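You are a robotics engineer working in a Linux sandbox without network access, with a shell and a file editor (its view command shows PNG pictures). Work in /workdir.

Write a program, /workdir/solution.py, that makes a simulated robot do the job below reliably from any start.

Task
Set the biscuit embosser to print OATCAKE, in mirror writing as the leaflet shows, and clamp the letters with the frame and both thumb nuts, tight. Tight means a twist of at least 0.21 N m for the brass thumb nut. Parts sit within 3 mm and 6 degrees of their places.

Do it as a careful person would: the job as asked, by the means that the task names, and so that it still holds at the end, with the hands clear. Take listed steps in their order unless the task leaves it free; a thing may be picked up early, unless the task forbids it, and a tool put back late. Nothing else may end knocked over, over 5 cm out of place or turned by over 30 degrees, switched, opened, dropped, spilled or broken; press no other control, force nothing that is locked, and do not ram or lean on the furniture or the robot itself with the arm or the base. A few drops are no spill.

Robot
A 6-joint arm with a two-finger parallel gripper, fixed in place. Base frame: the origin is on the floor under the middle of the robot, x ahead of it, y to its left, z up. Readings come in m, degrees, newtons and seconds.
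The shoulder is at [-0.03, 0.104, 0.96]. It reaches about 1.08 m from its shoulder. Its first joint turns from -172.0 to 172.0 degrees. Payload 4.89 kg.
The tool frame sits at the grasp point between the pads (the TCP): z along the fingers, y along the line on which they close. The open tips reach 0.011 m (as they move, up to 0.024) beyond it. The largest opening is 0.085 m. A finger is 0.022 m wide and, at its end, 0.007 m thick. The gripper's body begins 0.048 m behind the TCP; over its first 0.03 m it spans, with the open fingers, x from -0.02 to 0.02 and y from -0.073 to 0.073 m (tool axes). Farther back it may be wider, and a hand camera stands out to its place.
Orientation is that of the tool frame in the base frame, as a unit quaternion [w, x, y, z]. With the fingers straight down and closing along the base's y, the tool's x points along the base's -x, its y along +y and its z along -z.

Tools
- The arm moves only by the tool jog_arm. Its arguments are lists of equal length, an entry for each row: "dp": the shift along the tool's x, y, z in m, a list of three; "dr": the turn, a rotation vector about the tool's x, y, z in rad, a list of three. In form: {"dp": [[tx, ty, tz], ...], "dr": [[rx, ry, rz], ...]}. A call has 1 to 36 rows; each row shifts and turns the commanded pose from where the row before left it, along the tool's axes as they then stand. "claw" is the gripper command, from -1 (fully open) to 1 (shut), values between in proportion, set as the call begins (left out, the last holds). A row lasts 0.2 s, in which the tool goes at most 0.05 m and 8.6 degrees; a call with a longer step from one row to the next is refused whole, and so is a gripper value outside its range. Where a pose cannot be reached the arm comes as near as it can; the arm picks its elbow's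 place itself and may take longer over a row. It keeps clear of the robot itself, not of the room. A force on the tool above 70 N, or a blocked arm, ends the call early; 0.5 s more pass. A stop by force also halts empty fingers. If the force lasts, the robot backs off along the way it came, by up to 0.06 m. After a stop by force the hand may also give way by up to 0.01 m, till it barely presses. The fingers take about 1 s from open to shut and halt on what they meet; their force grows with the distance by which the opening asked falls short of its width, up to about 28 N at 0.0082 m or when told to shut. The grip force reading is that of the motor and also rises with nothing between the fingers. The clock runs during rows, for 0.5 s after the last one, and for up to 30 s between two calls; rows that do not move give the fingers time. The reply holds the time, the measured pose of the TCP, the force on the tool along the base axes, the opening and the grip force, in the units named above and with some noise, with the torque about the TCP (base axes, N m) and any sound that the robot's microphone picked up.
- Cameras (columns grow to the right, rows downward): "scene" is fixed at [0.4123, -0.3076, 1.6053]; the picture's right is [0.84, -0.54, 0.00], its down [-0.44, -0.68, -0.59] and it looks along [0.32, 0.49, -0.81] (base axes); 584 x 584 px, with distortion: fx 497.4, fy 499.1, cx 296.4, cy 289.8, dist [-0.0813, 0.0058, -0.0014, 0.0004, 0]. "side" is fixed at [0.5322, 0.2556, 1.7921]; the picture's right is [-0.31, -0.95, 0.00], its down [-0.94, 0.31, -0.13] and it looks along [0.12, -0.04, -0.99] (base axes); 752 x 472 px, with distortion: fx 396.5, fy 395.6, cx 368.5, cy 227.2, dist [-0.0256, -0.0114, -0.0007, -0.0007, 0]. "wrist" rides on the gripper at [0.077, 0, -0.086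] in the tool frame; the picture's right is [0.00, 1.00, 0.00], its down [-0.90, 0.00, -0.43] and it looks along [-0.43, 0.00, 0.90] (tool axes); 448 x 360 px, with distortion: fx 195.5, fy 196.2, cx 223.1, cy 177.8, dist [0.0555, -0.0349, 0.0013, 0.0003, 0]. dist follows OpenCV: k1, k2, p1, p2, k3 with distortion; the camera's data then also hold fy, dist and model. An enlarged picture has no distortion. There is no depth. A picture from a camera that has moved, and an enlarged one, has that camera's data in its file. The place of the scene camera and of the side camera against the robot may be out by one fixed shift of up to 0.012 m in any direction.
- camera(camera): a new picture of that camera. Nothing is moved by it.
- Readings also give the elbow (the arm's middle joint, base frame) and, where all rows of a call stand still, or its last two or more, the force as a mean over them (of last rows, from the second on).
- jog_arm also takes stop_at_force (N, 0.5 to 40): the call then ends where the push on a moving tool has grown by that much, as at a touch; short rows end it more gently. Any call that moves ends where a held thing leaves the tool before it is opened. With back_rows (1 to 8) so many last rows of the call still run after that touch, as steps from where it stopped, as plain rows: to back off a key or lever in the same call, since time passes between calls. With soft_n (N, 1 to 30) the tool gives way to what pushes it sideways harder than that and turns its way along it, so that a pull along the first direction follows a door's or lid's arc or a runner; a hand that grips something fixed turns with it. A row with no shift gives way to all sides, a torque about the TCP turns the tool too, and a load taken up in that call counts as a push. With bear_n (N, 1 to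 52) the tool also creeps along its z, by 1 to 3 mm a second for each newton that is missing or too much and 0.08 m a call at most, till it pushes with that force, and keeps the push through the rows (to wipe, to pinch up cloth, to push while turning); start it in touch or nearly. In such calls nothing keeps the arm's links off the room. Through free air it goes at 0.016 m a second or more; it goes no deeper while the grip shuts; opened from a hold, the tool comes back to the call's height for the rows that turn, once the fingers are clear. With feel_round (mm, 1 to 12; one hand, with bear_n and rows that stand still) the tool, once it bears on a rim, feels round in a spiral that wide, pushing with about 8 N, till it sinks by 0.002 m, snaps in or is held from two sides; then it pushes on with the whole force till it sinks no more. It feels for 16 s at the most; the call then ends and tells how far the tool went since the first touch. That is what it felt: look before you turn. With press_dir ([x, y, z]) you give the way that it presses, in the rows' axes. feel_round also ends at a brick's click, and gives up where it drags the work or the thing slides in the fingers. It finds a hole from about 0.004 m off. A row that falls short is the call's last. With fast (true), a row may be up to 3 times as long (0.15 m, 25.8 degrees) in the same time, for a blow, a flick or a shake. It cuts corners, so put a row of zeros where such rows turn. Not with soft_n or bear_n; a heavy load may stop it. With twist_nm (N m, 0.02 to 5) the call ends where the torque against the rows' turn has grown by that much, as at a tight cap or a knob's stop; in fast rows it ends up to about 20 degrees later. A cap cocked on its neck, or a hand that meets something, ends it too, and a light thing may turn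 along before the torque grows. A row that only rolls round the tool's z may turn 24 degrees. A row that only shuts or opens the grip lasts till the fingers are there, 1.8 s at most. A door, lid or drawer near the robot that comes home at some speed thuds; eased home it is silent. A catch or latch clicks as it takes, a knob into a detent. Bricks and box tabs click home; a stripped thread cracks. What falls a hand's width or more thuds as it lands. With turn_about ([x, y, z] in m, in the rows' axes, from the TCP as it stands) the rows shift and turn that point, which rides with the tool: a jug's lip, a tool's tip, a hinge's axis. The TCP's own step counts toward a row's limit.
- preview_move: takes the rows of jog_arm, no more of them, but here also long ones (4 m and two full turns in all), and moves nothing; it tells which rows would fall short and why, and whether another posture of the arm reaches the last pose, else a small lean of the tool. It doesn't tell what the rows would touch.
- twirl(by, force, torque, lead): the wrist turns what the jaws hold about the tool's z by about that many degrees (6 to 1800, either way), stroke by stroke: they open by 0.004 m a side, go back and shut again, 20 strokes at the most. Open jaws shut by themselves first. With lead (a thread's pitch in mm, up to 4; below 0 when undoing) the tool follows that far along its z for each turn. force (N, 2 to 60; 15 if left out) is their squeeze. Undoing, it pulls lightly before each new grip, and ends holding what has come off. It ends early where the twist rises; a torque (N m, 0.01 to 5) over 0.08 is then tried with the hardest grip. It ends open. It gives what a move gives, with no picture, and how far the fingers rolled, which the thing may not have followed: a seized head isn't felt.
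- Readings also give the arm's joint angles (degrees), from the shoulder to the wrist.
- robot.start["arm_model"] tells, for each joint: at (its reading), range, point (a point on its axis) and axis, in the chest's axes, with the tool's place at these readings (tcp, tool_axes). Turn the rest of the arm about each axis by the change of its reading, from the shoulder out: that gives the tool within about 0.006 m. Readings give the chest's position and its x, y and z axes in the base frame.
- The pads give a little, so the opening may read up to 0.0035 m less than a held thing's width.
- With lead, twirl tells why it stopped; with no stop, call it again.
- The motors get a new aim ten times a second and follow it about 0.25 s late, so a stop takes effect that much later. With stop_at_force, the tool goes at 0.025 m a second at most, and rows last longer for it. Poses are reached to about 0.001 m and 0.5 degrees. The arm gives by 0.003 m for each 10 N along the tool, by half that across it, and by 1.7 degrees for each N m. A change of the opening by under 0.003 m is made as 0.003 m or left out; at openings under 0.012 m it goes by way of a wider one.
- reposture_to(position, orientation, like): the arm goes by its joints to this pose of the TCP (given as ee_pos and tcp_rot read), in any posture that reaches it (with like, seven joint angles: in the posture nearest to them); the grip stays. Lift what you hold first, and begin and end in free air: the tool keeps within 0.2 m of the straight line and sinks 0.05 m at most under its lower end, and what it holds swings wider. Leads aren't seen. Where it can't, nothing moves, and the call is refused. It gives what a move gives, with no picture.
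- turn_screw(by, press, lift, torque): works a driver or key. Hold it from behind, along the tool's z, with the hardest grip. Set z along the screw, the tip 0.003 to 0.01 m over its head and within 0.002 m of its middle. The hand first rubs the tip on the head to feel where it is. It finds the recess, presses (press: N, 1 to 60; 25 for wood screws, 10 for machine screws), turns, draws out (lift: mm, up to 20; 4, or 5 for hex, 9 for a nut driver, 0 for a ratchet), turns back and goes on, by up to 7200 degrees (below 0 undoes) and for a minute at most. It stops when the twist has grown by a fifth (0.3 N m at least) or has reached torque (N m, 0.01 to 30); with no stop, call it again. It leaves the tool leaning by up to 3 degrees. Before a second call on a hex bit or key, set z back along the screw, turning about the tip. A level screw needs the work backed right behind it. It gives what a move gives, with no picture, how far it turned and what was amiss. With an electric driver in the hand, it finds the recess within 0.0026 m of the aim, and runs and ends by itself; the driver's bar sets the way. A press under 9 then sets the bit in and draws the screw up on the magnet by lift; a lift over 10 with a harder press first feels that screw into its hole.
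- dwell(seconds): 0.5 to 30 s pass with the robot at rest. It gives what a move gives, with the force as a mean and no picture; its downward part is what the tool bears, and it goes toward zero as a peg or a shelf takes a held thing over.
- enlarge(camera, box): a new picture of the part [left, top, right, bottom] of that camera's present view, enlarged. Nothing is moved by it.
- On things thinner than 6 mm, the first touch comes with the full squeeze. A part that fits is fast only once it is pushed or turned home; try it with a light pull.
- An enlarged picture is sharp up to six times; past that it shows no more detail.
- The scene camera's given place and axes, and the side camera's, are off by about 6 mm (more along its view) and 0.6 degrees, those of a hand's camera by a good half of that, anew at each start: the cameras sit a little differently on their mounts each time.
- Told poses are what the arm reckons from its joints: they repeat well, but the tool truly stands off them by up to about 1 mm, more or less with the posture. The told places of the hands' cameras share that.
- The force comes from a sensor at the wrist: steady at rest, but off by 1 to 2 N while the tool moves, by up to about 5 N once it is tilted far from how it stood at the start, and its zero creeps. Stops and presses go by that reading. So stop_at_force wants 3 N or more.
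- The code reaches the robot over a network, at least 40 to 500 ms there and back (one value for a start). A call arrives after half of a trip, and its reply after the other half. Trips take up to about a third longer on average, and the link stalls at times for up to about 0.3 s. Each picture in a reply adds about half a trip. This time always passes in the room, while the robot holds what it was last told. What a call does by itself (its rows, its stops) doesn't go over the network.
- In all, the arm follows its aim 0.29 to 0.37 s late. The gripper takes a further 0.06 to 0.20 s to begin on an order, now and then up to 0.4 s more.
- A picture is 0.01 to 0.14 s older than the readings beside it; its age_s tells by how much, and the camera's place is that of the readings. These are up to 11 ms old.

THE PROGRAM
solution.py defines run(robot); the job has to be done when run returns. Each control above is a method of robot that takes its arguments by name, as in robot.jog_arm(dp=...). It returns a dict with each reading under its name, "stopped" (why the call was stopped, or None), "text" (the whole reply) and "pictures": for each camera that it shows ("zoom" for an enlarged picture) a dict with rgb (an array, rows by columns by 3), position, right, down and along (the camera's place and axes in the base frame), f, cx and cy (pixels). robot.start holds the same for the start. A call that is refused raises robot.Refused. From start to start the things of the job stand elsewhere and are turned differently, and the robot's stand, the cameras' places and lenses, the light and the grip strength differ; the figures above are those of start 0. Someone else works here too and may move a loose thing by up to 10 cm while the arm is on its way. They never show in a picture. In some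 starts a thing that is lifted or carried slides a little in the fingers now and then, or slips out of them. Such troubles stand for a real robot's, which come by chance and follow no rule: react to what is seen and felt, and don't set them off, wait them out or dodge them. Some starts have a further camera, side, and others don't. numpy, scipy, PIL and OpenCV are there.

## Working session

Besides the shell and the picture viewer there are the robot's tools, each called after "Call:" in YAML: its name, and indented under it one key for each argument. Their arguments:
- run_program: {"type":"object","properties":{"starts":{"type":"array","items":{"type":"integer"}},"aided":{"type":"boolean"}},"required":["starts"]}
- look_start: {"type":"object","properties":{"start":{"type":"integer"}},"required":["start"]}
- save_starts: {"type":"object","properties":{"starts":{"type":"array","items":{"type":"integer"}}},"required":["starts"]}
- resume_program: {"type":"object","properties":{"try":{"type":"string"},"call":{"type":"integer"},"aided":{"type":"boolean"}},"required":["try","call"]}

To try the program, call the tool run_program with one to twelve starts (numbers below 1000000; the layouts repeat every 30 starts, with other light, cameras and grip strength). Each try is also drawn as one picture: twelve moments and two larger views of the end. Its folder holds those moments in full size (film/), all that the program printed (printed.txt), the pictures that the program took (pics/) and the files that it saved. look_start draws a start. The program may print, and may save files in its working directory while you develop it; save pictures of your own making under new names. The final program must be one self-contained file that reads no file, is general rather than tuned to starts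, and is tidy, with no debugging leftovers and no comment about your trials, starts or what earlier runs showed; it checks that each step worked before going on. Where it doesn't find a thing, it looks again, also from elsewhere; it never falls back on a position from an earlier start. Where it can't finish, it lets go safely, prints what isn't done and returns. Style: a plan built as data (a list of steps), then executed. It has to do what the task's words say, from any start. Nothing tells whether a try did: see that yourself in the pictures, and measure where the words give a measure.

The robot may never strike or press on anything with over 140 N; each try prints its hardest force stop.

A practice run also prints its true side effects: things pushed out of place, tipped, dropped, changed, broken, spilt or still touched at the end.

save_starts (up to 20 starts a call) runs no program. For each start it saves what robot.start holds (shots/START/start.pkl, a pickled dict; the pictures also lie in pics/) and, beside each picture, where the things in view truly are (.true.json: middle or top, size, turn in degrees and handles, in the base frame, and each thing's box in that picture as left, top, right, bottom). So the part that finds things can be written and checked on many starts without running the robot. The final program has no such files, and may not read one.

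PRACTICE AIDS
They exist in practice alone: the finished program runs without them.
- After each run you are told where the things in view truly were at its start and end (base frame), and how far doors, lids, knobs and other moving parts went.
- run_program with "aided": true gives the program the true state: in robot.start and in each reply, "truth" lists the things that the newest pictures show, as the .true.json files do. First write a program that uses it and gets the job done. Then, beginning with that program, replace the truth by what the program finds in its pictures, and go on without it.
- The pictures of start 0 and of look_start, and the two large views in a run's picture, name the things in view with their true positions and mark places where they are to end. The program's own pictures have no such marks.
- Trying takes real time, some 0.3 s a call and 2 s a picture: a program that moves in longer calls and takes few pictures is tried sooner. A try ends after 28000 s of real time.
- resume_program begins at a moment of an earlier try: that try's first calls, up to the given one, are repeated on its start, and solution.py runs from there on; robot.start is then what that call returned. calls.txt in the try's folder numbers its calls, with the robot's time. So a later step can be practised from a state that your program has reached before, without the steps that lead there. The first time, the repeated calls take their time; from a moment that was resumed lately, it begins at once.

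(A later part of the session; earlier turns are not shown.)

```bash
cd /workdir && cat src/p8_job.py src/p9_plan.py
```

```text
# ---------------------------------------------------------------- the job

THREAD_PITCH = 1.3 * MM
THREAD_LENGTH = 7.2 * MM    # a nut slides down its stud to this far above its seat
NEARLY_DOWN = 2.0 * MM
SECTOR = 54 * DEG           # the letters leave the fingers this much room to turn a nut
NUT_OPENING, NUT_SQUEEZE = 0.036, 0.024
SNUG, HARD_TO_TURN, TIGHT = 0.15, 0.25, 0.36    # N m; the task asks for 0.21
PITCHING = (0.5 * MM, 2 * MM, 0.01, 1e-6, 0.2, 0.02)    # the play of a frame that may hang on a stud
ON_STUD = (MM, MM, 0.01, 1e-6, 1e-6, 0.5)
CAUGHT = 2.6    # N; the frame bears on something if its push and its lever at a stud add up to more
# Where a frame that has caught is tried, in the bed's axes: first across the bed, then in two rings.
NUDGES = [radius * MM * heading(np.pi / 2 + 2 * np.pi * i / count)
          for radius, count in ((0, 1), (0.6, 2), (1.2, 6), (2.4, 10)) for i in range(count)]


class Job(Handler):
    """The steps of the plan.  Each does nothing if its work is already done."""

    # ---- the bed

    def reach_to_spare(self, bed):
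        return min(self.linkage.solve(bed @ nut_seat(side) @ shift(Z * 0.08) @ FINGERS_DOWN)[2] for side in (-1, 1))

    def ready_bed(self):
        """Slides the bed a little nearer if the hand could not stand upright over its studs."""
        bench, bed = self.bench, self.bench.bed
        if self.reach_to_spare(bed.pose) > 0.010:
            return
        goal = self.nearer_place(bed)
        way = [(bed.shape, between(bed.pose, goal, share)) for share in (0, 0.33, 0.67, 1)]
        grips = [Grip(turn(X * lean * DEG) @ shift(X * x) @ grip.tool, grip.width, abs(lean) / 3 + abs(x) * 10)
                 for grip, lean, x in product(grip_family((0, 180), 60, 6), (0, -4, 4, -8, 8), (0, -0.04, 0.04))]
        self.clear([(shape, shift(Z * 2 * MM) @ pose) for shape, pose in way[1:]], way)
        for grip, opening in self.ways_to_grip(bed, grips):
            if bench.hand_room(goal @ grip.tool, opening, bed) > 0:
                self.travel(self.above(bed.pose @ grip.tool, opening), opening)
                self.track_bed(self.views_along(bed))
                self.close_on(bed, grip, opening, grip.width - 0.006)
                self.arm.move(goal @ grip.tool, stride=0.003, stop_at_force=30)
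                bench.put_bed(level_pose((*(self.arm.pose @ inverse(grip.tool))[:2, 3], bench.level), yaw_of(goal)))
                self.grip = grip
                self.release()
                self.track_bed(self.bed_views())
                break
        if self.reach_to_spare(bed.pose) < 0.007:
            raise Trouble("the bed is out of reach")

    def nearer_place(self, bed):
        """The least slide and turn that bring the bed within reach and push nothing that must stay."""
        bench, inward = self.bench, -self.linkage.outward(bed.middle)
        raised, movable = shift(Z * 0.006), bench.loose_parts() + bench.fitted() + [bed]
        movable.remove(bench.one("frame"))
        moves = sorted(product(np.arange(0, 0.046, 0.003), np.arange(-24, 25, 4) * DEG),
                       key=lambda move: move[0] + 0.06 * abs(move[1]))
        for wanted, (slide, angle) in product((0.018, 0.011), moves):
            goal = shift(slide * inward) @ bed.pose @ turn(Z * angle)
            if self.reach_to_spare(goal) > wanted and bench.room((bed.shape, raised @ goal), *movable) > 4 * MM:
                return goal
        raise Trouble("there is no room to bring the bed nearer")

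    def track_bed(self, views, play=SLIDING):
        pose, score = self.measure_bed(views, play)
        if score < 0.5:
            raise Trouble("the bed is not where it was")
        self.bench.put_bed(pose)

    def clear(self, bodies, kept_clear=()):
        """Moves loose parts out of the way of the bodies."""
        for thing in self.bench.loose_parts():
            if thing.kind != "frame" and any(separation(body, thing.body) < 1.5 * MM for body in bodies):
                self.restage(thing, kept_clear)

    # ---- fitting the parts

    def take(self, kind, seat):
        """Picks a part of this kind up in a grip that it can be fitted from, by way of other grips if need be."""
        bench = self.bench
        for _ in range(4):
            parts = [thing for thing in bench.loose_parts() if thing.kind == kind]
            if not parts and bench.one("blank"):
                self.restage(bench.one("blank"))
                continue
            for thing in sorted(parts, key=lambda thing: gap(thing.pose, bench.bed.pose @ seat)[0]):
                ways = self.ways_to_grip(thing, fitting_grips(kind))
                if ways:
                    self.pick(thing, *ways[0])
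                    return
            if not parts:
                break
            self.restage(parts[0])
        raise Trouble(f"the {kind} could not be taken")

    def held_seat(self, seat):
        """The seat, turned as the held part's symmetry allows so that the fingers close across the bed."""
        seats = [seat @ spin for spin in spins_of(self.held.kind)]
        seats = [pose for pose in seats if abs((pose @ inverse(self.hold))[1, 1]) > np.cos(7.6 * DEG)] or seats
        return min(seats, key=lambda pose: gap(self.bench.bed.pose @ pose @ inverse(self.hold), self.arm.aim)[1])

    def sight(self, seat):
        """Hovers by the seat, measures the bed and the held part, and gives the tool pose that fits it."""
        bench, thing = self.bench, self.held
        aside = {"frame": 0.05, "nut": 0.015}.get(thing.kind, 0) * -self.linkage.outward(bench.bed.middle)
        self.travel(shift(aside + Z * 0.018 * (thing.kind == "nut"))
                    @ self.lifted(bench.bed.pose @ seat @ inverse(self.hold)))
        self.check_grip()
        close = self.views_along(thing)
        self.measure_hold(close)
        goal = bench.bed.pose @ seat
        if thing.kind == "frame":
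            self.track_bed(self.views_along(bench.bed), LEVEL)
        else:
            close = [self.arm.look(square(goal[:3, 3] + Z * 0.01, 0.045))]
            self.track_bed(close + [self.arm.look(bench.bed.corners)])
        goal = bench.bed.pose @ seat
        if thing.kind == "nut":
            stud, score = fit(SHAPES["stud"], shift((*goal[:2, 3], bench.level + STUD_TOP * MM)), close,
                              [thing.body], (MM, MM, 1e-7, 1e-6, 1e-6, 1e-6), (1.5, 0.8, 0.5))
            goal[:2, 3] = stud[:2, 3] if score > 0.4 else goal[:2, 3]
        tool = goal @ inverse(self.hold)
        overhang = abs((inverse(self.grip.tool) - self.hold)[0, 3])
        if np.pi - tilt_of(tool) > 12 * DEG or (thing.kind in GLYPHS and overhang > 4 * MM):
            raise Trouble(f"the {thing.kind} has slid too far in the fingers")
        return tool

    def hover(self, tool, entry):
        """Comes down to a little above where the held part begins to enter; tells whether the way was free."""
        self.arm.move(self.lifted(tool), rest=True)
        if self.arm.move(shift(Z * (entry + 0.005)) @ tool, stride=0.005, stop_at_force=6):
            return False
        self.arm.settle(shift(Z * (entry + 0.004)) @ tool)
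        return True

    def lower(self, tool, slack, feel):
        """Lowers a block or a nut, and may feel round for its way where it catches."""
        arm = self.arm
        arm.move(shift(-Z * 0.003) @ tool, stride=0.002, stop_at_force=6)
        for push in [dict(bear_n=8)] + [dict(bear_n=5, feel_round=4), dict(bear_n=8)] * 2 * feel:
            self.check_grip()
            if arm.pose[2, 3] - tool[2, 3] < slack:
                return
            arm.rows([STILL] * 4, **push)

    def ease_down(self, tool, entry):
        """Feels the frame past the studs and the blocks in small steps, as a caught end soon swings it in the pads."""
        arm, bed = self.arm, self.bench.bed.pose

        def felt():
            arm.rows([STILL] * 2)
            self.check_grip()
            return np.array([arm.force[2], arm.torque @ bed[:3, 1] / (STUD_X * MM)])

        zero = felt()
        for height in np.arange(entry - 2 * MM, 11 * MM, -2 * MM):
            for nudged in [shift(bed[:3, :3] @ nudge) @ tool for nudge in NUDGES]:
                stopped = arm.move(shift(Z * height) @ nudged, stop_at_force=12)
                push, lever = felt() - zero
                if not stopped and push + abs(lever) < CAUGHT:
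                    tool = nudged
                    break
            else:
                return
        arm.move(shift(-Z * 0.003) @ tool, stride=0.002, stop_at_force=6)

    def fit_part(self, kind, seat, entry, slack=2.5 * MM):
        """Brings a part to its seat, which it begins to enter at this height above it."""
        bench = self.bench
        if bench.at_seat(kind, seat):
            return None
        goal = bench.bed.pose @ seat
        grip = fitting_grips(kind)[0]
        self.clear([(SHAPES[kind], shift(Z * by) @ goal) for by in (0, 0.02)]
                   + [(hand_shape(round(grip.width / MM) + 4), goal @ grip.tool)])
        self.take(kind, seat)
        thing, seat = self.held, self.held_seat(seat)
        for feel in (False, True, True, True):
            tool = self.sight(seat)
            free = self.hover(tool, entry)
            if free and kind == "frame":
                self.ease_down(tool, entry)
            elif free:
                self.lower(tool, slack, feel)
            self.check_grip()
            miss = (self.arm.pose - tool)[:3, 3]
            if miss[2] < slack:
                thing.seat = seat
                bench.put_bed(shift(miss * (1, 1, 0)) @ bench.bed.pose)
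                self.release()
                return thing
            self.arm.move(self.lifted(self.arm.aim), stride=0.01, rest=True)
        raise Trouble(f"the {kind} would not go in")

    def set_block(self, place):
        block = self.fit_part(WORD[place], pocket_seat(place), (POCKET_RIM - POCKET_FLOOR) * MM)
        if block:
            views = self.views_along(block)
            self.track_bed(views + [self.arm.look(self.bench.bed.corners)])
            self.check_seat(block, views)

    def check_letters(self):
        if self.bench.fitted(["frame"]):
            return
        views = self.bed_views()
        self.track_bed(views)
        for block in self.bench.fitted(GLYPHS):
            self.check_seat(block, views)

    def check_seat(self, thing, views):
        if not self.in_place(thing, views):
            thing.seat = None
            raise Trouble(f"the {thing.kind} does not sit in its pocket")

    def lay_frame(self):
        frame = self.bench.one("frame")
        if frame.seat is None:
            hand = hand_shape(64), frame.pose @ fitting_grips("frame")[0].tool
            self.clear([hand], [hand, frame.body])
        frame = self.fit_part("frame", FRAME_SEAT, (STUD_TOP - POCKET_FLOOR - FOOT_HEIGHT) * MM, 6.5 * MM)
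        if frame:
            pose, score = fit(frame.shape, frame.pose, self.views_along(frame), self.bench.bodies(frame), PITCHING)
            if score < 0.6 or farthest_move(frame.shape, pose, frame.pose) > 4 * MM:
                frame.seat = None
                raise Trouble("the frame does not lie on the blocks' feet")

    # ---- the nuts

    def put_nut(self, side):
        seat = shift(Z * THREAD_LENGTH) @ nut_seat(side)
        self.fit_part("nut", seat, STUD_TOP * MM - seat[2, 3], 4 * MM)

    def stroke_start(self, nut):
        """The tool pose, closing nearly across the bed, from which a nut is turned."""
        tips = self.bench.bed.pose @ shift((*nut.seat[:2, 3], 0.037 + tip_reach(0.029)))
        tools = [tips @ turn(Z * (flip + SECTOR / 2)) @ FINGERS_DOWN for flip in (0, np.pi)]
        return min(tools, key=lambda tool: gap(tool, self.arm.aim)[1] + 9 * (not all(
            self.linkage.reaches(tool @ turn(Z * by)) for by in (0, SECTOR))))

    def measure_nut(self, nut):
        """Looks at a nut on its stud from above; gives its height over its seat."""
        bench = self.bench
        self.travel(self.above(self.stroke_start(nut), NUT_OPENING), NUT_OPENING)
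        views = [self.arm.look(square(nut.middle, 0.035))]
        self.track_bed(views + [self.arm.look(bench.bed.corners)])
        pose, score = max((fit_thing("nut", shift(Z * by * MM) @ nut.pose, views, bench.bodies(nut),
                                     ON_STUD, (3, 1.5, 0.6)) for by in (-3, 0, 3)), key=lambda result: result[1])
        if score < 0.55:
            nut.seat = None
            raise Trouble("a nut is not on its stud")
        nut.seat = inverse(bench.bed.pose) @ pose
        nut.pose = pose
        return nut.seat[2, 3] - nut_seat(1)[2, 3]

    def reach_round(self, nut):
        """Lowers the open fingers round a nut that has just been measured."""
        start = self.stroke_start(nut)
        self.arm.move(start @ shift(-Z * 0.02), rest=True)
        if self.arm.move(start, stride=0.004, stop_at_force=6):
            raise Trouble("the fingers met something beside a nut")
        return start

    def swing_back(self, start):
        """Opens and returns to the start of a stroke."""
        self.arm.roll(rotation_vector(inverse(self.arm.aim) @ start)[2], 23 * DEG, claw=claw_for(NUT_OPENING))
        if sum(gap(self.arm.aim, start)) > 1e-4:
            self.arm.move(start)

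    def run_down(self, side):
        """Spins a nut down to a little above the frame, which one tight nut alone would lever up."""
        nut, stopped = self.bench.at_seat("nut", nut_seat(side)), None
        for _ in range(5):
            height = 0 if nut.twist else self.measure_nut(nut)
            if height < NEARLY_DOWN + (1.5 if stopped else 0.5) * MM:
                return
            start = self.reach_round(nut)
            turns = min((height - NEARLY_DOWN) / THREAD_PITCH, 4)
            for count in range(round(turns * 2 * np.pi / SECTOR)):
                press = dict(bear_n=4) if count < 3 and height > THREAD_LENGTH - 2 * MM else dict(twist_nm=0.13)
                stopped = self.arm.roll(SECTOR, 19 * DEG, claw=claw_for(NUT_SQUEEZE), **press)
                self.swing_back(start)
                if stopped and "twist_nm" in press:
                    break
                nut.seat = shift(-Z * THREAD_PITCH * SECTOR / (2 * np.pi)) @ nut.seat
        raise Trouble("a nut does not run down its stud")

    def turn_until(self, nut, twist):
        """Turns a nut until the wrist, at rest, feels this twist (N m) twice running, or long feels no more."""
        arm, felt = self.arm, [0.0]

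        def enough():
            return min(felt[-2:]) >= twist or sum(value > HARD_TO_TURN for value in felt) > 20

        self.measure_nut(nut)
        start = self.reach_round(nut)
        for _ in range(30):
            zero = np.mean([arm.rows([STILL] * 2) or arm.torque[2] for _ in range(2)])
            arm.set_opening(0)
            if nut.twist or felt[-1] > SNUG or arm.roll(SECTOR, 6 * DEG, twist_nm=0.11):
                while rotation_vector(inverse(start) @ arm.aim)[2] < SECTOR and not enough():
                    arm.rows([turn(Z * (2 if max(nut.twist, felt[-1]) >= SNUG else 5) * DEG), STILL, STILL])
                    felt.append(arm.torque[2] - zero)
            self.swing_back(start)
            if enough():
                return start
        raise Trouble("a nut does not come tight")

    def touch_down(self, side):
        """Turns the first nut onto the frame and a little back, so that the frame can be drawn down flat."""
        if any(nut.twist for nut in self.bench.fitted(["nut"])):
            return
        start = self.turn_until(self.bench.at_seat("nut", nut_seat(side)), SNUG)
        for _ in range(2):
            self.swing_back(start @ turn(Z * SECTOR))
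            self.arm.roll(-SECTOR, 10 * DEG, claw=1.0)
        self.swing_back(start)

    def tighten(self, side, twist):
        nut = self.bench.at_seat("nut", nut_seat(side))
        if nut.twist < twist:
            self.turn_until(nut, twist)
            nut.twist = twist

    # ---- the end

    def check_result(self):
        for nut in self.bench.fitted(["nut"]):
            if self.measure_nut(nut) > NEARLY_DOWN + 0.5 * MM:
                nut.twist = 0
                raise Trouble("a nut is not down on the frame")
        views = self.bed_views()
        self.track_bed(views)
        for thing in self.bench.fitted([*WORD, "frame"]):
            if not self.in_place(thing, views):
                raise Trouble(f"the {thing.kind} is not seen in its place")

    def stand_clear(self):
        point = self.arm.aim[:3, 3]
        self.travel(shift(0.12 * (Z - self.linkage.outward(point))) @ self.lifted(self.arm.aim))


# ---------------------------------------------------------------- the plan

TRIES, ALL_TRIES = 5, 16


@dataclass(frozen=True)
class Step:
    title: str
    action: str
    arguments: tuple = ()


def make_plan():
    """The leaflet's order: T, A, O, then E, K, A, C, the frame and the two nuts."""
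    sides = {1: "right", -1: "left"}
    plan = [Step("bring the bed within reach", "ready_bed")]
    plan += [Step(f"set letter {place + 1}, {WORD[place]}", "set_block", (place,)) for place in (2, 1, 0, 6, 5, 4, 3)]
    plan += [Step("check the letters", "check_letters"), Step("lay the frame over the letters", "lay_frame")]
    for side, name in sides.items():
        plan += [Step(f"put the {name} nut on its stud", "put_nut", (side,)),
                 Step(f"run the {name} nut down", "run_down", (side,))]
    plan += [Step("bring the left nut onto the frame", "touch_down", (-1,))]
    plan += [Step(f"turn the {sides[side]} nut to {twist} N m", "tighten", (side, twist))
             for side, twist in ((1, SNUG), (-1, SNUG), (1, TIGHT), (-1, TIGHT))]
    return plan + [Step("check the result", "check_result")]


def run(robot):
    job, plan = Job(robot), make_plan()
    failures, done = Counter(), 0
    while done < len(plan) and max(failures.values(), default=0) < TRIES and sum(failures.values()) < ALL_TRIES:
        try:
            job.survey()
            done = 0
            for step in plan:
                getattr(job, step.action)(*step.arguments)
                done += 1
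        except (Trouble, robot.Refused) as trouble:
            print(f"Trouble at '{plan[done].title}': {trouble}")
            failures[done] += 1
            job.let_go()
    try:
        job.stand_clear()
    except (Trouble, robot.Refused) as trouble:
        print(f"The hand could not be drawn back: {trouble}")
    for step in plan[done:]:
        print("Not done:", step.title)
```

```bash
cd /workdir && cat dev/log.py dev/drop.py dev/run.py dev/f2.py; echo ------; cat runs/025_start79/printed.txt; tail -150 runs/025_start79/log.txt | cut -c1-220
```

```text
# ======== DEV TAIL
import pickle, time, traceback
import builtins
LOG=[]
def print(*a):
    line=' '.join(str(x) for x in a); LOG.append(line)
    if line.startswith(('Trouble','Not done','Traceback','The hand')): builtins.print(line[-400:] if line.startswith('Traceback') else line[:160])
np.set_printoptions(suppress=True,linewidth=200)
def show(T): return '%s yaw %.1f tilt %.1f'%(np.round(T[:3,3]*1e3,1), yaw_of(T)/DEG, tilt_of(T)/DEG)
def tw(T): return np.round(twist_of(T)*[1e3,1e3,1e3,57.3,57.3,57.3],2)
class Spy:
    def __init__(s, robot): s.r=robot; s.start=robot.start; s.Refused=robot.Refused; s.n=0; s.t=0; s.pic=0
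    def __getattr__(s, name):
        f=getattr(s.r,name)
        def call(**kw):
            r=f(**kw); s.n+=1; CALLS.append(dict(name=name,kw=kw,**{k:r.get(k) for k in ('t','ee_pos','tcp_rot','wrist_force','ft_torque','gripper_width','gripper_force','stopped','text','joint angles')})); s.t=r.get('t',s.t); s.pic+=name=='enlarge'
            if name!='enlarge' and (r.get('stopped') or 'bear_n' in kw):
                print('     #%d'%s.n,{k:(len(v) if k=='dp' else round(v,2)) for k,v in kw.items() if k!='dr'},'p',np.round(np.array(r['ee_pos'])*1e3,1),'F',r['wrist_force'],'T',r['ft_torque'],'w',r['gripper_width'],str(r.get('stopped'))[:70])
            return r
        return call
SPY=None; CALLS=[]; VIEWS=[]; JOB=None
def say(*a): print('#%d t%.0f v%d'%(SPY.n,SPY.t,len(VIEWS)),*a)
_look=Arm.look
def look(self,points=None):
    v=_look(self,points); v.no=len(VIEWS)
    VIEWS.append(dict(jpg=cv2.imencode('.png',np.clip(v.rgb+.5,0,255).astype(np.uint8))[1],told=v.told,f=v.f,centre=v.centre,tool=v.hand[0][1],opening=round(self.opening/MM),call=SPY.n)); return v
Arm.look=look
FITS=[]; HS=[]; DEPTH=[0]
def _wrapfit(f,name):
    def g(*a,**k):
        DEPTH[0]+=1
        try: r=f(*a,**k)
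        finally: DEPTH[0]-=1
        if DEPTH[0]==1 and name=='fit_thing' and a[3]==(): HS.append(round(float(r[1]),2))
        if DEPTH[0]==0 and name!='identify':
            kind=a[0] if isinstance(a[0],str) else next((n for n,s in SHAPES.items() if s is a[0]),'assembly')
            print('       fit%d'%len(FITS),kind,'v',[v.no for v in a[2]][:3],tw(inverse(a[1])@r[0]),'%.2f'%r[1])
            others=a[3] if len(a)>3 else k.get('others',())
            FITS.append(dict(prisms=a[0].prisms if kind=='assembly' else None,kind=kind,guess=a[1],pose=r[0],score=r[1],views=[v.no for v in a[2]],others=[(next(n for n,s in SHAPES.items() if s is o[0]),o[1]) for o in others],rest=a[4:],kw={x:y for x,y in k.items() if x!='others'}))
        elif DEPTH[0]==0: print('       identify',r[0].kind,show(r[0].pose),'%.2f'%r[1],'v',[v.no for v in a[2]])
        return r
    return g
fit=_wrapfit(fit,'fit'); fit_thing=_wrapfit(fit_thing,'fit_thing'); identify=_wrapfit(identify,'identify')
def _wrap(name):
    f=getattr(Job,name)
    def g(self,*a,**k):
        d=[x.kind if isinstance(x,Thing) else 'grip(c%.1f w%.0f)'%(x.cost,x.width/MM) if isinstance(x,Grip) else round(x,3) if isinstance(x,(int,float)) else x for x in a if isinstance(x,(Thing,Grip,int,float,str))]
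        if name=='measure_hold':
            DEPTH[0]+=1; h=self.hold
            try: r=f(self,*a,**k)
            finally: DEPTH[0]-=1
            say('  hold change',tw(inverse(h)@self.hold),'total',tw(self.grip.tool@self.hold),'v',a[0][0].no,HS[-9:]); HS.clear(); return r
        n0=len(CALLS); say(name,*d); r=f(self,*a,**k)
        if name in('lower','ease_down'): say('  lowered',tw(inverse(a[0])@self.arm.pose))
        if name=='ease_down':
            B=self.bench.bed.pose[:3,:3].T; C=[c for c in CALLS[n0:] if c['name']=='jog_arm' and len(c['kw'])==2]
            for c in C[1:]: print('      probe',np.round(B@(np.array(c['ee_pos'])-a[0][:3,3])*1e3,1),np.round(B@np.subtract(c['wrist_force'],C[0]['wrist_force']),1),np.round(B@np.subtract(c['ft_torque'],C[0]['ft_torque']),2))
        if name=='measure_nut': say('  height %.2f'%(r/MM))
        if name=='tighten': say('  twist',self.arm.torque)
        if name=='survey': print('   level %.1f'%(self.bench.level/MM),[(t.kind,np.round(t.middle*1e3).astype(int).tolist(),round(tilt_of(t.pose)/DEG)) for t in self.bench.things])
        return r
    setattr(Job,name,g)
for _n in 'survey inspect pick restage set_down let_go ready_bed set_block lay_frame put_nut run_down touch_down tighten check_result check_letters ease_down lower measure_hold measure_nut'.split(): _wrap(_n)
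_init=Job.__init__
def init(self,robot):
    global JOB; JOB=self; _init(self,robot)
Job.__init__=init
_run=run
def run(robot):
    global SPY; SPY=Spy(robot)
    try: _run(SPY)
    except Exception: print(traceback.format_exc())
    say('END cpu %.0f'%time.process_time())
    open('log.txt','w').write('\n'.join(LOG)+'\n')
    pickle.dump(dict(calls=CALLS,views=VIEWS,fits=FITS,mount=JOB.arm.lens.mount,gains=JOB.arm.lens.gains,things=[(t.kind,t.pose,t.seat) for t in JOB.bench.things] if JOB.bench else None,board=JOB.bench and JOB.bench.board.pose),open('dev.pkl','wb'))

# ======== DEV: drop the frame once, to practise the recovery
_sight=Job.sight; DROPPED=[]
def sight(self,seat):
    if self.held.kind=='frame' and not DROPPED:
        rng=np.random.default_rng(int(np.asarray(SPY.start['pictures']['wrist']['rgb'],np.int64).sum()))
        d=rng.choice([0.008,0.012,0.02,0.025,0.035,0.11]); yaw=rng.uniform(-8,8); DROPPED.append(d)
        self.travel(shift(-d*self.linkage.outward(self.bench.bed.middle))@self.lifted(self.bench.bed.pose@seat@turn(Z*yaw*DEG)@inverse(self.hold)))
        self.arm.set_opening(0.07); self.arm.set_opening(0.035)
        raise Trouble('DEV drop at %.3f yaw %.1f'%(d,yaw))
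    return _sight(self,seat)
Job.sight=sight
import sys; sys.path.insert(0,'/workdir/dev')
from lib import *
class Run:
    def __init__(s,name):
        s.dir=glob.glob('/workdir/runs/'+name)[0]; s.D=pickle.load(open(s.dir+'/dev.pkl','rb')); s.lens=Lens(); s.lens.mount=s.D['mount']; s.lens.gains=s.D['gains']; s.fits=s.D['fits']
    def view(s,i):
        d=dict(s.D['views'][i]); d['rgb']=cv2.imdecode(d['jpg'],1); return load_view(d,s.lens)
    def fit(s,n):
        f=s.fits[n]
        if f.get('prisms'): SHAPES['assembly']=Shape(f['prisms'],2.0,0.5)
        return f['kind'],f['guess'],f['pose'],[s.view(i) for i in f['views']],[(SHAPES[k],p) for k,p in f['others']]
    def pics(s,n,which='pose',pose=None,scale=2):
        k,g,p,V,O=s.fit(n); p=pose if pose is not None else p if which=='pose' else g
        return [draw_found(v,SHAPES[k],p,O,scale) for v in V]
def save(ims,cols=2,name='/workdir/dev/a.png'):
    h=max(i.shape[0] for i in ims); w=max(i.shape[1] for i in ims); rows=-(-len(ims)//cols)
    S=np.zeros((rows*h,cols*w,3),np.uint8)
    for n,i in enumerate(ims): S[n//cols*h:n//cols*h+i.shape[0],n%cols*w:n%cols*w+i.shape[1]]=i
    cv2.imwrite(name,S[...,::-1])
if __name__=='__main__':
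    R=Run(sys.argv[1]); ims=[]
    for a in sys.argv[2:]:
        if a[0]=='v': ims.append(cv2.resize(np.uint8(R.view(int(a[1:])).rgb),None,fx=1.5,fy=1.5))
        elif a[0]=='g': ims+=R.pics(int(a[1:]),'guess',scale=1.5)
        else: ims+=R.pics(int(a),scale=1.5)
    save(ims,2 if len(ims)<5 else 3)
from run import *
class FakeRobot: pass
def job_from(R):
    st=pickle.load(open('/workdir/shots/0/start.pkl','rb'))
    r=FakeRobot(); r.start=st; J=Job(r); J.arm.lens=R.lens; J.bench=Bench(R.D['board'],J.linkage)
    J.bench.things=[Thing(k,p,s) for k,p,s in R.D['things']]
    return J
if __name__=='__main__':
  for n,ids in (('024_start64',range(128,136)),('024_start72',range(146,154))):
    R=Run(n); J=job_from(R); fr=J.bench.one('frame')
    t=time.time(); f=J.locate_frame([R.view(i) for i in ids]); print(show(f.pose),time.time()-t); fr.pose=f.pose
    t=time.time()
    for g,o in J.ways_to_grip(fr,grips_for('frame'))[:6]:
        print('  ',g.width,g.cost,np.round(g.tool[:3,3]*1e3),o,'room %.1f'%(1e3*J.room_to_grip(fr,fr.pose@g.tool,g.width,o)),next(J.places_for(fr,inverse(g.tool)),None) is not None)
    print(time.time()-t)
  R=Run('024_start72'); J=job_from(R); J.bench.things=[]
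  for ids in (range(6,14),range(81,89)): print(show(J.locate_frame([R.view(i) for i in ids]).pose))
  R=Run('024_start77'); V=[R.view(166)]
  S=[(V[0],patches(V[0].mask(BRASS),25,2)[0])]
  for k,g in guesses_for(BRASS,S,.7489): p,s=fit_thing(k,g,V,[],SLIDING); print(show(p),s)
  V=[R.view(125)]
  S=[(V[0],patches(V[0].mask(BRASS),25,2)[0])]
  for k,g in guesses_for(BRASS,S,.7489): p,s=fit_thing(k,g,V,[],SLIDING); print(show(p),s)
------
Trouble at 'set letter 3, T': the arm was stopped on its way (stopped in row 6: the held thing left the tool; the commanded pose is now the measured one)
Trouble at 'set letter 3, T': the T does not sit in its pocket
Trouble at 'lay the frame over the letters': DEV drop at 0.025 yaw 6.0
Trouble at 'put the left nut on its stud': the arm was stopped on its way (stopped in row 7: the held thing left the tool; the commanded pose is now the measure
Trouble at 'turn the right nut to 0.36 N m': the bed is not where it was
Trouble at 'check the result': the frame is not seen in its place
Trouble at 'check the result': the frame is not seen in its place
Trouble at 'check the result': the frame is not seen in its place
Trouble at 'check the result': the frame is not seen in its place
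Trouble at 'check the result': the frame is not seen in its place
Not done: check the result
#1096 t1814 v243 run_down 1
#1096 t1814 v243 put_nut -1
#1096 t1814 v243 run_down -1
#1096 t1814 v243 touch_down -1
#1096 t1814 v243 tighten 1 0.15
#1096 t1814 v243   twist [0.02 0.12 0.01]
#1096 t1814 v243 tighten -1 0.15
#1096 t1814 v243   twist [0.02 0.12 0.01]
#1096 t1814 v243 tighten 1 0.36
#1096 t1814 v243   twist [0.02 0.12 0.01]
#1096 t1814 v243 tighten -1 0.36
#1096 t1814 v243   twist [0.02 0.12 0.01]
#1096 t1814 v243 check_result
#1096 t1814 v243 measure_nut nut
       fit202 assembly v [243, 244] [-0.06  0.03 -0.    0.    0.    0.23] 0.63
       fit203 nut v [243] [ 0.05 -0.    3.08 -0.    0.    0.3 ] 0.92
       fit204 nut v [243] [ 0.04 -0.02  0.12 -0.    0.    0.13] 0.93
       fit205 nut v [243] [ 0.03 -0.02 -2.88 -0.    0.    0.16] 0.93
#1099 t1817 v245   height -2.58
#1099 t1817 v245 measure_nut nut
       fit206 assembly v [245, 246] [ 0.3   0.26 -0.   -0.   -0.   -0.3 ] 0.64
       fit207 nut v [245] [ 0.05 -0.03  3.07  0.   -0.   -0.32] 0.96
       fit208 nut v [245] [ 0.06 -0.03  0.09  0.   -0.   -0.34] 0.96
       fit209 nut v [245] [ 0.06 -0.03 -2.91  0.   -0.   -0.35] 0.96
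#1102 t1820 v247   height -2.59
       fit210 assembly v [247, 248] [-0.16 -0.2  -0.    0.   -0.    0.09] 0.61
       fit211 E v [247, 248] [ 1.91  0.62 -0.    0.   -0.   -0.16] 0.79
       fit212 K v [247, 248] [ 0.55 -1.35 -0.    0.   -0.    1.05] 0.58
       fit213 A v [247, 248] [-1.3  -0.57 -0.   -0.    0.   -0.11] 0.94
       fit214 T v [247, 248] [-0.47 -0.81 -0.   -0.    0.   -0.32] 0.81
       fit215 O v [247, 248] [ 1.22  0.33 -0.    0.   -0.   -0.91] 0.91
       fit216 A v [247, 248] [ 0.14 -0.28 -0.   -0.   -0.    0.37] 0.55
       fit217 C v [247, 248] [ 0.12 -0.38 -0.   -0.    0.   -0.03] 0.69
       fit218 frame v [247, 248] [-14.09   0.17  -0.    -0.    -0.    -0.4 ] 0.54
Trouble at 'check the result': the frame is not seen in its place
#1106 t1831 v249 let_go
#1107 t1834 v249 survey
       fit219 board v [249, 250, 251] [ 0.07  0.28  4.8   0.   -0.    0.02] 0.67
       fit220 assembly v [254, 255] [-1.51 -1.02 -0.    0.    0.   -0.23] 0.83
       fit221 assembly v [254, 255] [ 0.51  0.33 -0.    0.    0.    0.14] 0.83
       fit222 assembly v [254, 255] [ 0.42  0.82 -0.    0.    0.    0.27] 0.83
       fit223 assembly v [257, 258] [-0.59 -0.43 -0.    0.   -0.   -0.14] 0.61
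       identify R [803.5 519.2 752.9] yaw -93.0 tilt 0.0 0.84 v [253, 254]
       identify L [715.2  50.  752.9] yaw -80.9 tilt 0.0 0.88 v [255]
   level 752.9 [('bed', [763, 250, 777], 0), ('E', [764, 328, 780], 0), ('K', [764, 302, 780], 0), ('A', [763, 198, 780], 0), ('T', [763, 224, 780], 0), ('O', [763, 172, 780], 0), ('A', [764, 276, 780], 0), ('C', [763, 2
#1127 t1866 v259 ready_bed
#1127 t1866 v259 set_block 2
#1127 t1866 v259 set_block 1
#1127 t1866 v259 set_block 0
#1127 t1866 v259 set_block 6
#1127 t1866 v259 set_block 5
#1127 t1866 v259 set_block 4
#1127 t1866 v259 set_block 3
#1127 t1866 v259 check_letters
#1127 t1866 v259 lay_frame
#1127 t1866 v259 put_nut 1
#1127 t1866 v259 run_down 1
#1127 t1866 v259 put_nut -1
#1127 t1866 v259 run_down -1
#1127 t1866 v259 touch_down -1
#1127 t1866 v259 tighten 1 0.15
#1127 t1866 v259   twist [ 0.    0.05 -0.01]
#1127 t1866 v259 tighten -1 0.15
#1127 t1866 v259   twist [ 0.    0.05 -0.01]
#1127 t1866 v259 tighten 1 0.36
#1127 t1866 v259   twist [ 0.    0.05 -0.01]
#1127 t1866 v259 tighten -1 0.36
#1127 t1866 v259   twist [ 0.    0.05 -0.01]
#1127 t1866 v259 check_result
#1127 t1866 v259 measure_nut nut
       fit224 assembly v [259, 260] [-0.2  -0.3  -0.    0.    0.    0.23] 0.64
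       fit225 nut v [259] [ 0.06  0.    3.17 -0.    0.   -0.07] 0.93
       fit226 nut v [259] [ 0.05 -0.    0.18 -0.    0.   -0.08] 0.93
       fit227 nut v [259] [ 0.05 -0.   -2.82 -0.    0.   -0.08] 0.93
#1130 t1870 v261   height -2.40
#1130 t1870 v261 measure_nut nut
       fit228 assembly v [261, 262] [ 0.29  0.58 -0.    0.   -0.   -0.34] 0.66
       fit229 nut v [261] [ 0.02  0.03  3.07  0.   -0.    0.13] 0.95
       fit230 nut v [261] [ 0.02  0.04  0.08  0.   -0.    0.23] 0.95
       fit231 nut v [261] [ 0.02  0.03 -2.93  0.   -0.    0.17] 0.95
#1133 t1873 v263   height -2.51
       fit232 assembly v [263, 264] [-0.03 -0.44 -0.    0.   -0.    0.14] 0.60
       fit233 E v [263, 264] [ 2.08  0.52 -0.    0.   -0.   -0.36] 0.79
       fit234 K v [263, 264] [ 0.47 -1.49 -0.    0.   -0.    0.86] 0.57
       fit235 A v [263, 264] [-1.44 -0.53 -0.   -0.    0.   -0.07] 0.94
       fit236 T v [263, 264] [-0.71 -0.69 -0.   -0.    0.   -0.8 ] 0.79
       fit237 O v [263, 264] [ 1.36  0.31 -0.    0.   -0.   -0.9 ] 0.90
       fit238 A v [263, 264] [ 0.01 -0.33 -0.   -0.   -0.    0.53] 0.57
       fit239 C v [263, 264] [ 0.12 -0.41 -0.   -0.    0.   -0.4 ] 0.66
       fit240 frame v [263, 264] [-13.2    0.21  -0.    -0.    -0.    -0.38] 0.54
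Trouble at 'check the result': the frame is not seen in its place
#1137 t1884 v265 let_go
#1138 t1886 v265 survey
       fit241 board v [265, 266, 267] [ 0.06 -0.06  4.91  0.   -0.   -0.01] 0.69
       fit242 assembly v [270, 271] [-1.7  -1.05 -0.    0.    0.   -0.18] 0.83
       fit243 assembly v [270, 271] [ 0.4   0.5  -0.    0.    0.    0.15] 0.83
       fit244 assembly v [270, 271] [ 0.3   0.95 -0.    0.    0.   -0.18] 0.83
       fit245 assembly v [273, 274] [-0.51 -0.37 -0.    0.   -0.   -0.2 ] 0.60
       identify R [803.5 519.2 752.9] yaw -93.3 tilt 0.0 0.85 v [269, 270]
       identify L [715.   50.2 752.9] yaw -80.9 tilt 0.0 0.88 v [271]
   level 752.9 [('bed', [763, 250, 777], 0), ('E', [764, 328, 780], 0), ('K', [764, 302, 780], 0), ('A', [763, 198, 780], 0), ('T', [763, 224, 780], 0), ('O', [763, 172, 780], 0), ('A', [764, 276, 780], 0), ('C', [763, 2
#1158 t1919 v275 ready_bed
#1158 t1919 v275 set_block 2
#1158 t1919 v275 set_block 1
#1158 t1919 v275 set_block 0
#1158 t1919 v275 set_block 6
#1158 t1919 v275 set_block 5
#1158 t1919 v275 set_block 4
#1158 t1919 v275 set_block 3
#1158 t1919 v275 check_letters
#1158 t1919 v275 lay_frame
#1158 t1919 v275 put_nut 1
#1158 t1919 v275 run_down 1
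#1158 t1919 v275 put_nut -1
#1158 t1919 v275 run_down -1
#1158 t1919 v275 touch_down -1
#1158 t1919 v275 tighten 1 0.15
#1158 t1919 v275   twist [0.05 0.05 0.02]
#1158 t1919 v275 tighten -1 0.15
#1158 t1919 v275   twist [0.05 0.05 0.02]
#1158 t1919 v275 tighten 1 0.36
#1158 t1919 v275   twist [0.05 0.05 0.02]
#1158 t1919 v275 tighten -1 0.36
#1158 t1919 v275   twist [0.05 0.05 0.02]
#1158 t1919 v275 check_result
#1158 t1919 v275 measure_nut nut
       fit246 assembly v [275, 276] [ 0.25  0.03 -0.    0.    0.    0.25] 0.64
       fit247 nut v [275] [-0.    0.    2.89 -0.    0.    0.37] 0.92
       fit248 nut v [275] [-0.01 -0.   -0.09 -0.    0.    0.29] 0.93
       fit249 nut v [275] [-0.01 -0.   -3.08 -0.    0.    0.28] 0.93
#1161 t1922 v277   height -2.48
#1161 t1922 v277 measure_nut nut
       fit250 assembly v [277, 278] [ 0.02  0.39 -0.   -0.   -0.   -0.25] 0.64
       fit251 nut v [277] [ 0.05 -0.02  3.02  0.   -0.   -0.21] 0.96
       fit252 nut v [277] [ 0.05 -0.02  0.03  0.   -0.   -0.21] 0.96
       fit253 nut v [277] [ 0.06 -0.02 -2.97  0.   -0.   -0.23] 0.96
#1164 t1925 v279   height -2.48
       fit254 assembly v [279, 280] [-0.15 -0.4  -0.    0.   -0.    0.03] 0.62
       fit255 E v [279, 280] [ 1.88  0.47 -0.    0.   -0.    0.14] 0.80
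       fit256 K v [279, 280] [ 0.62 -0.67 -0.    0.   -0.    1.23] 0.61
       fit257 A v [279, 280] [-1.21 -0.47 -0.   -0.    0.   -0.11] 0.94
       fit258 T v [279, 280] [-0.43 -0.54 -0.   -0.    0.   -0.04] 0.83
       fit259 O v [279, 280] [ 1.11  0.2  -0.    0.   -0.   -0.67] 0.91
       fit260 A v [279, 280] [ 0.12 -0.31 -0.   -0.   -0.    0.49] 0.64
       fit261 C v [279, 280] [ 0.11 -0.34 -0.   -0.    0.    0.09] 0.72
       fit262 frame v [279, 280] [-14.84   0.41  -0.    -0.     0.    -0.46] 0.60
Trouble at 'check the result': the frame is not seen in its place
#1168 t1936 v281 let_go
Not done: check the result
#1170 t1940 v281 END cpu 125
```

```bash
cd /workdir && head -120 runs/025_start79/log.txt | cut -c1-260; grep -h "   level" runs/02[2-5]*/log.txt | cut -c1-16 | uniq -c
```

```text
#0 t0 v0 survey
       fit0 board v [0] [-0.38  1.43  1.6   0.   -0.   -0.11] 0.93
       fit1 frame v [1, 2, 3] [-1.83 -8.21  6.21 -0.   -0.    0.05] 0.96
       fit2 board v [6, 7, 8] [-0.84 -8.24  9.28  0.   -0.   -0.07] 0.60
       fit3 frame v [6, 7, 8] [-0.66 -0.21 -0.   -0.    0.    0.16] 0.85
       fit4 bed v [14, 15, 6] [-0.67 -0.75 -0.   -0.    0.    0.06] 0.54
       fit5 bed v [14, 15, 6] [-0.65 -0.01 -2.25  0.    0.    0.02] 0.58
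       identify R [801.8 518.9 756.9] yaw -92.7 tilt 0.0 0.53 v [10, 11]
#32 t54 v16 inspect 1 R
       identify R [804.6 520.1 749.9] yaw -94.0 tilt 0.3 0.86 v [16, 17, 18, 19]
       identify E [827.5 -95.3 756.9] yaw 88.4 tilt 0.0 0.90 v [13]
       identify K [532.4 473.9 746.9] yaw 53.3 tilt 0.0 0.51 v [8, 9]
#40 t69 v20 inspect 1 K
       identify K [531.6 473.  740.1] yaw 54.1 tilt 0.2 0.86 v [20, 21, 22, 23]
       identify A [ 610.9 -113.   756.9] yaw -21.1 tilt 0.0 0.90 v [6]
       identify A [840.1 -46.7 756.9] yaw 108.0 tilt 0.0 0.65 v [12, 13]
#48 t86 v24 inspect 1 A
       identify A [840.6 -45.8 750. ] yaw 109.5 tilt 0.2 0.87 v [24, 25, 26, 27]
       identify O [852.  426.3 756.9] yaw 122.1 tilt 0.0 0.89 v [11]
       identify C [827.5 373.  756.9] yaw 148.6 tilt 0.0 0.79 v [11]
       identify L [715.8  50.9 756.9] yaw -80.8 tilt 0.0 0.85 v [12]
       identify T [735.4 602.3 756.9] yaw 34.0 tilt 0.0 0.86 v [10]
       identify nut [679.1  -2.1 772.9] yaw -5.8 tilt 180.0 0.53 v [6, 7, 12, 13]
#56 t105 v28 inspect 4 nut
       identify nut [678.7  -1.8 750.1] yaw -4.4 tilt 0.1 0.98 v [28, 29, 30, 31]
       identify nut [654.8 591.8 756.9] yaw 6.6 tilt 0.0 0.60 v [9, 10]
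#64 t122 v32 inspect 4 nut
       identify nut [656.6 591.9 750.3] yaw 6.6 tilt 0.1 0.94 v [32, 33, 34, 35]
   level 756.9 [('frame', [622, 250, 776], 0), ('bed', [766, 250, 781], 0), ('R', [805, 520, 765], 0), ('E', [828, -95, 772], 0), ('K', [532, 473, 756], 0), ('A', [611, -113, 772], 0), ('A', [841, -46, 765], 0), ('O', [852, 426, 772], 0), ('C', [827, 373, 772]
#72 t142 v36 ready_bed
#72 t142 v36 set_block 2
#72 t142 v36 pick T grip(c0.0 w26) 0.042
       fit6 T v [36] [ 0.16  0.87 -0.   -0.    0.    0.69] 0.57
     #80 {'dp': 19} p [745.  488.8 854.3] F [0.2, 0.2, 0.3] T [-0.01, 0.02, 0.0] w 0.0 stopped in row 6: the held thing left the tool; the commanded pose is 
Trouble at 'set letter 3, T': the arm was stopped on its way (stopped in row 6: the held thing left the tool; the commanded pose is now the measured one)
#80 t161 v37 let_go
#81 t162 v37 survey
       fit7 board v [37, 38, 39] [ 0.24 -0.09  1.62  0.   -0.    0.04] 0.60
       fit8 frame v [37, 38, 39] [ 0.06 -1.62 -0.   -0.    0.    0.08] 0.88
       fit9 assembly v [38, 39, 42] [-1.73 -1.44 -0.    0.   -0.   -0.54] 0.67
       fit10 assembly v [38, 39, 42] [-0.2  -0.78 -0.    0.   -0.   -0.59] 0.68
       fit11 assembly v [38, 39, 42] [ 2.38 -0.01  0.   -0.   -0.    2.23] 0.13
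       fit12 bed v [45, 46, 37] [-0.14  0.01  0.    0.    0.    0.35] 0.54
       fit13 bed v [45, 46, 37] [-0.05 -0.17 -0.44  0.   -0.    0.18] 0.52
       identify R [802.2 518.5 756.5] yaw -93.8 tilt 0.0 0.71 v [41, 42]
       identify E [827.2 -95.4 756.5] yaw 88.0 tilt 0.0 0.93 v [44]
       identify K [531.8 474.2 746.5] yaw 53.3 tilt 0.0 0.52 v [39, 40]
#101 t196 v47 inspect 1 K
       identify K [531.6 473.  740. ] yaw 54.1 tilt 0.3 0.85 v [47, 48, 49, 50]
       identify A [839.8 -44.6 756.5] yaw 109.8 tilt 0.0 0.58 v [43, 44]
#109 t213 v51 inspect 1 A
       identify A [840.7 -45.8 749.9] yaw 109.5 tilt 0.2 0.86 v [51, 52, 53, 54]
       identify A [ 610.8 -113.   756.5] yaw -20.7 tilt 0.0 0.88 v [37]
       identify O [851.9 426.7 756.5] yaw 122.1 tilt 0.0 0.87 v [42]
       identify T [742.5 539.3 756.5] yaw 14.0 tilt 0.0 0.74 v [41, 42]
       identify C [827.4 373.4 756.5] yaw 148.6 tilt 0.0 0.77 v [42]
       identify L [715.5  50.9 756.5] yaw -81.0 tilt 0.0 0.90 v [43]
       identify nut [656.4 591.4 772.5] yaw 4.7 tilt 180.0 0.60 v [40, 41]
#117 t231 v55 inspect 4 nut
       identify nut [656.6 592.  750.1] yaw 6.5 tilt 0.2 0.95 v [55, 56, 57, 58]
       identify nut [678.9  -2.2 772.5] yaw -6.5 tilt 180.0 0.56 v [37, 38, 43, 44]
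#125 t250 v59 inspect 4 nut
       identify nut [678.7  -1.7 750.2] yaw -4.4 tilt 0.1 0.98 v [59, 60, 61, 62]
   level 756.5 [('bed', [765, 250, 780], 0), ('frame', [623, 250, 774], 0), ('R', [802, 518, 772], 0), ('E', [827, -95, 772], 0), ('K', [532, 473, 755], 0), ('A', [841, -46, 765], 0), ('A', [611, -113, 772], 0), ('O', [852, 427, 772], 0), ('T', [742, 539, 772]
#133 t271 v63 ready_bed
#133 t271 v63 set_block 2
#133 t271 v63 pick T grip(c0.0 w26) 0.042
       fit14 T v [63] [-1.1   0.75 -0.   -0.    0.    0.09] 0.59
#142 t292 v65   hold change [ 4.39  0.06 -6.33  0.01 -1.16 -0.24] total [ 3.68  0.06 -6.94  0.01 -1.16 -0.24] v 64 [0.64, 0.65, 0.31, 0.61, 0.34, 0.85, 0.74, 0.32, 0.85]
       fit15 bed v [65, 66] [ 0.36  0.31 -0.    0.   -0.   -0.22] 0.52
#149 t301 v67 lower 0.003 0
#150 t303 v67   lowered [ 0.13 -0.18  3.   -0.01 -0.35  0.12]
       fit16 bed v [67, 68] [ 0.17  0.52  0.    0.   -0.    0.11] 0.53
       fit17 T v [67] [-3.24 -0.52 -0.    0.    0.    0.61] 0.78
Trouble at 'set letter 3, T': the T does not sit in its pocket
#154 t306 v69 let_go
#155 t308 v69 survey
       fit18 board v [69, 70, 71] [-0.12  0.08  1.99  0.   -0.   -0.02] 0.62
       fit19 frame v [69, 70, 71] [-0.82 -1.33 -0.   -0.    0.    0.05] 0.94
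       fit20 assembly v [70, 71, 74] [-1.73 -1.71 -0.    0.    0.   -0.4 ] 0.68
       fit21 assembly v [70, 71, 74] [-0.25 -0.69 -0.    0.    0.   -0.29] 0.68
       fit22 assembly v [70, 71, 74] [ 1.31 -2.58  0.   -0.   -0.    0.95] 0.13
       fit23 bed v [77, 78, 69] [-0.27 -0.26 -0.    0.    0.    0.28] 0.62
       fit24 bed v [77, 78, 69] [ 0.12  0.28 -3.61  0.   -0.    0.05] 0.66
       identify R [803.5 519.1 752.9] yaw -93.2 tilt 0.0 0.83 v [73, 74]
       identify E [828.1 -95.  752.9] yaw 88.3 tilt 0.0 0.92 v [76]
       identify K [531.9 472.8 742.9] yaw 53.6 tilt 0.0 0.83 v [71, 72]
       identify A [840.4 -45.8 752.9] yaw 109.6 tilt 0.0 0.82 v [75, 76]
       identify T [766.8 220.  752.9] yaw -90.1 tilt 0.0 0.55 v [74, 75]
#175 t340 v79 inspect 1 T
       identify T [764.9 223.9 762.1] yaw -89.8 tilt 0.1 0.90 v [79, 80, 81, 82]
       identify O [853.4 427.4 752.9] yaw 122.0 tilt 0.0 0.89 v [74]
       identify A [ 611.8 -113.1  752.9] yaw -21.3 tilt 0.0 0.88 v [69]
       identify L [715.3  50.  752.9] yaw -80.7 tilt 0.0 0.88 v [75]
       identify C [828.7 373.6 752.9] yaw 149.2 tilt 0.0 0.82 v [74]
       identify nut [656.3 591.2 752.9] yaw 1.8 tilt 0.0 0.88 v [72, 73]
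       identify nut [679.2  -2.2 752.9] yaw -5.3 tilt 0.0 0.78 v [69, 70, 75, 76]
   level 752.9 [('bed', [765, 250, 777], 0), ('frame', [623, 250, 773], 0), ('R', [804, 519, 768], 0), ('E', [828, -95, 768], 0), ('K', [532, 473, 758], 0), ('A', [840, -46, 768], 0), ('T', [765, 224, 778], 0), ('O', [853, 427, 768], 0), ('A', [612, -113, 768]
#183 t357 v83 ready_bed
#183 t357 v83 set_block 2
#183 t357 v83 set_block 1
#183 t357 v83 pick A grip(c0.0 w26) 0.042
       fit25 A v [83] [ 0.96 -0.67 -0.   -0.   -0.   -0.29] 0.76
#192 t382 v85   hold change [ 0.81 -0.15 -0.06  0.01  0.03 -0.04] total [ 0.54 -0.15  0.32  0.01  0.03 -0.04] v 84 [0.7, 0.74, 0.2, 0.26, 0.78, 0.79, 0.79, 0.43, 0.23]
       fit26 bed v [85, 86] [ 1.12  0.1  -0.   -0.   -0.    0.11] 0.76
#199 t391 v87 lower 0.003 0
#200 t393 v87   lowered [ 0.37  0.25  0.16  0.18 -0.03  0.33]
       fit27 bed v [87, 88] [-0.25  0.02 -0.   -0.   -0.    0.07] 0.72
       fit28 A v [87] [-0.1  -0.42 -0.    0.   -0.   -0.52] 0.93
#204 t396 v89 set_block 0
#204 t396 v89 pick O grip(c0.0 w26) 0.042
       fit29 O v [89] [ 1.27 -1.82 -0.   -0.   -0.   -0.25] 0.67
#213 t413 v91   hold change [-2.2  -0.26 -2.71  0.03  0.3   0.17] total [-2.33 -0.26 -2.43  0.03  0.3   0.17] v 90 [0.59, 0.63, 0.21, 0.45, 0.73, 0.76, 0.67, 0.41, 0.18]
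       fit30 bed v [91, 92] [-0.79 -0.14 -0.   -0.    0.   -0.11] 0.78
#220 t422 v93 lower 0.003 0
#221 t424 v93   lowered [-0.01  0.56  2.52 -0.06 -0.06  0.4 ]
       fit31 bed v [93, 94] [ 0.11 -0.44 -0.   -0.    0.    0.03] 0.74
       fit32 O v [93] [ 1.9  -0.24 -0.   -0.   -0.   -0.47] 0.77
#225 t427 v95 set_block 6
#225 t427 v95 pick E grip(c0.0 w26) 0.042
      1    level 750.0 [
      5    level 748.9 [
      1    level 749.1 [
      1    level 750.3 [
      1    level 750.5 [
      1    level 749.9 [
      2    level 749.6 [
      1    level 749.4 [
      3    level 750.2 [
      3    level 748.6 [
      6    level 749.5 [
      1    level 750.1 [
      1    level 750.0 [
      3    level 749.0 [
      5    level 749.3 [
      3    level 750.5 [
      1    level 749.7 [
      7    level 749.9 [
      8    level 748.9 [
      2    level 749.8 [
      2    level 749.7 [
      1    level 756.9 [
      1    level 756.5 [
      8    level 752.9 [
      4    level 749.4 [
      3    level 748.6 [
      3    level 751.2 [
      1    level 748.8 [
      5    level 757.7 [
      7    level 750.2 [
```

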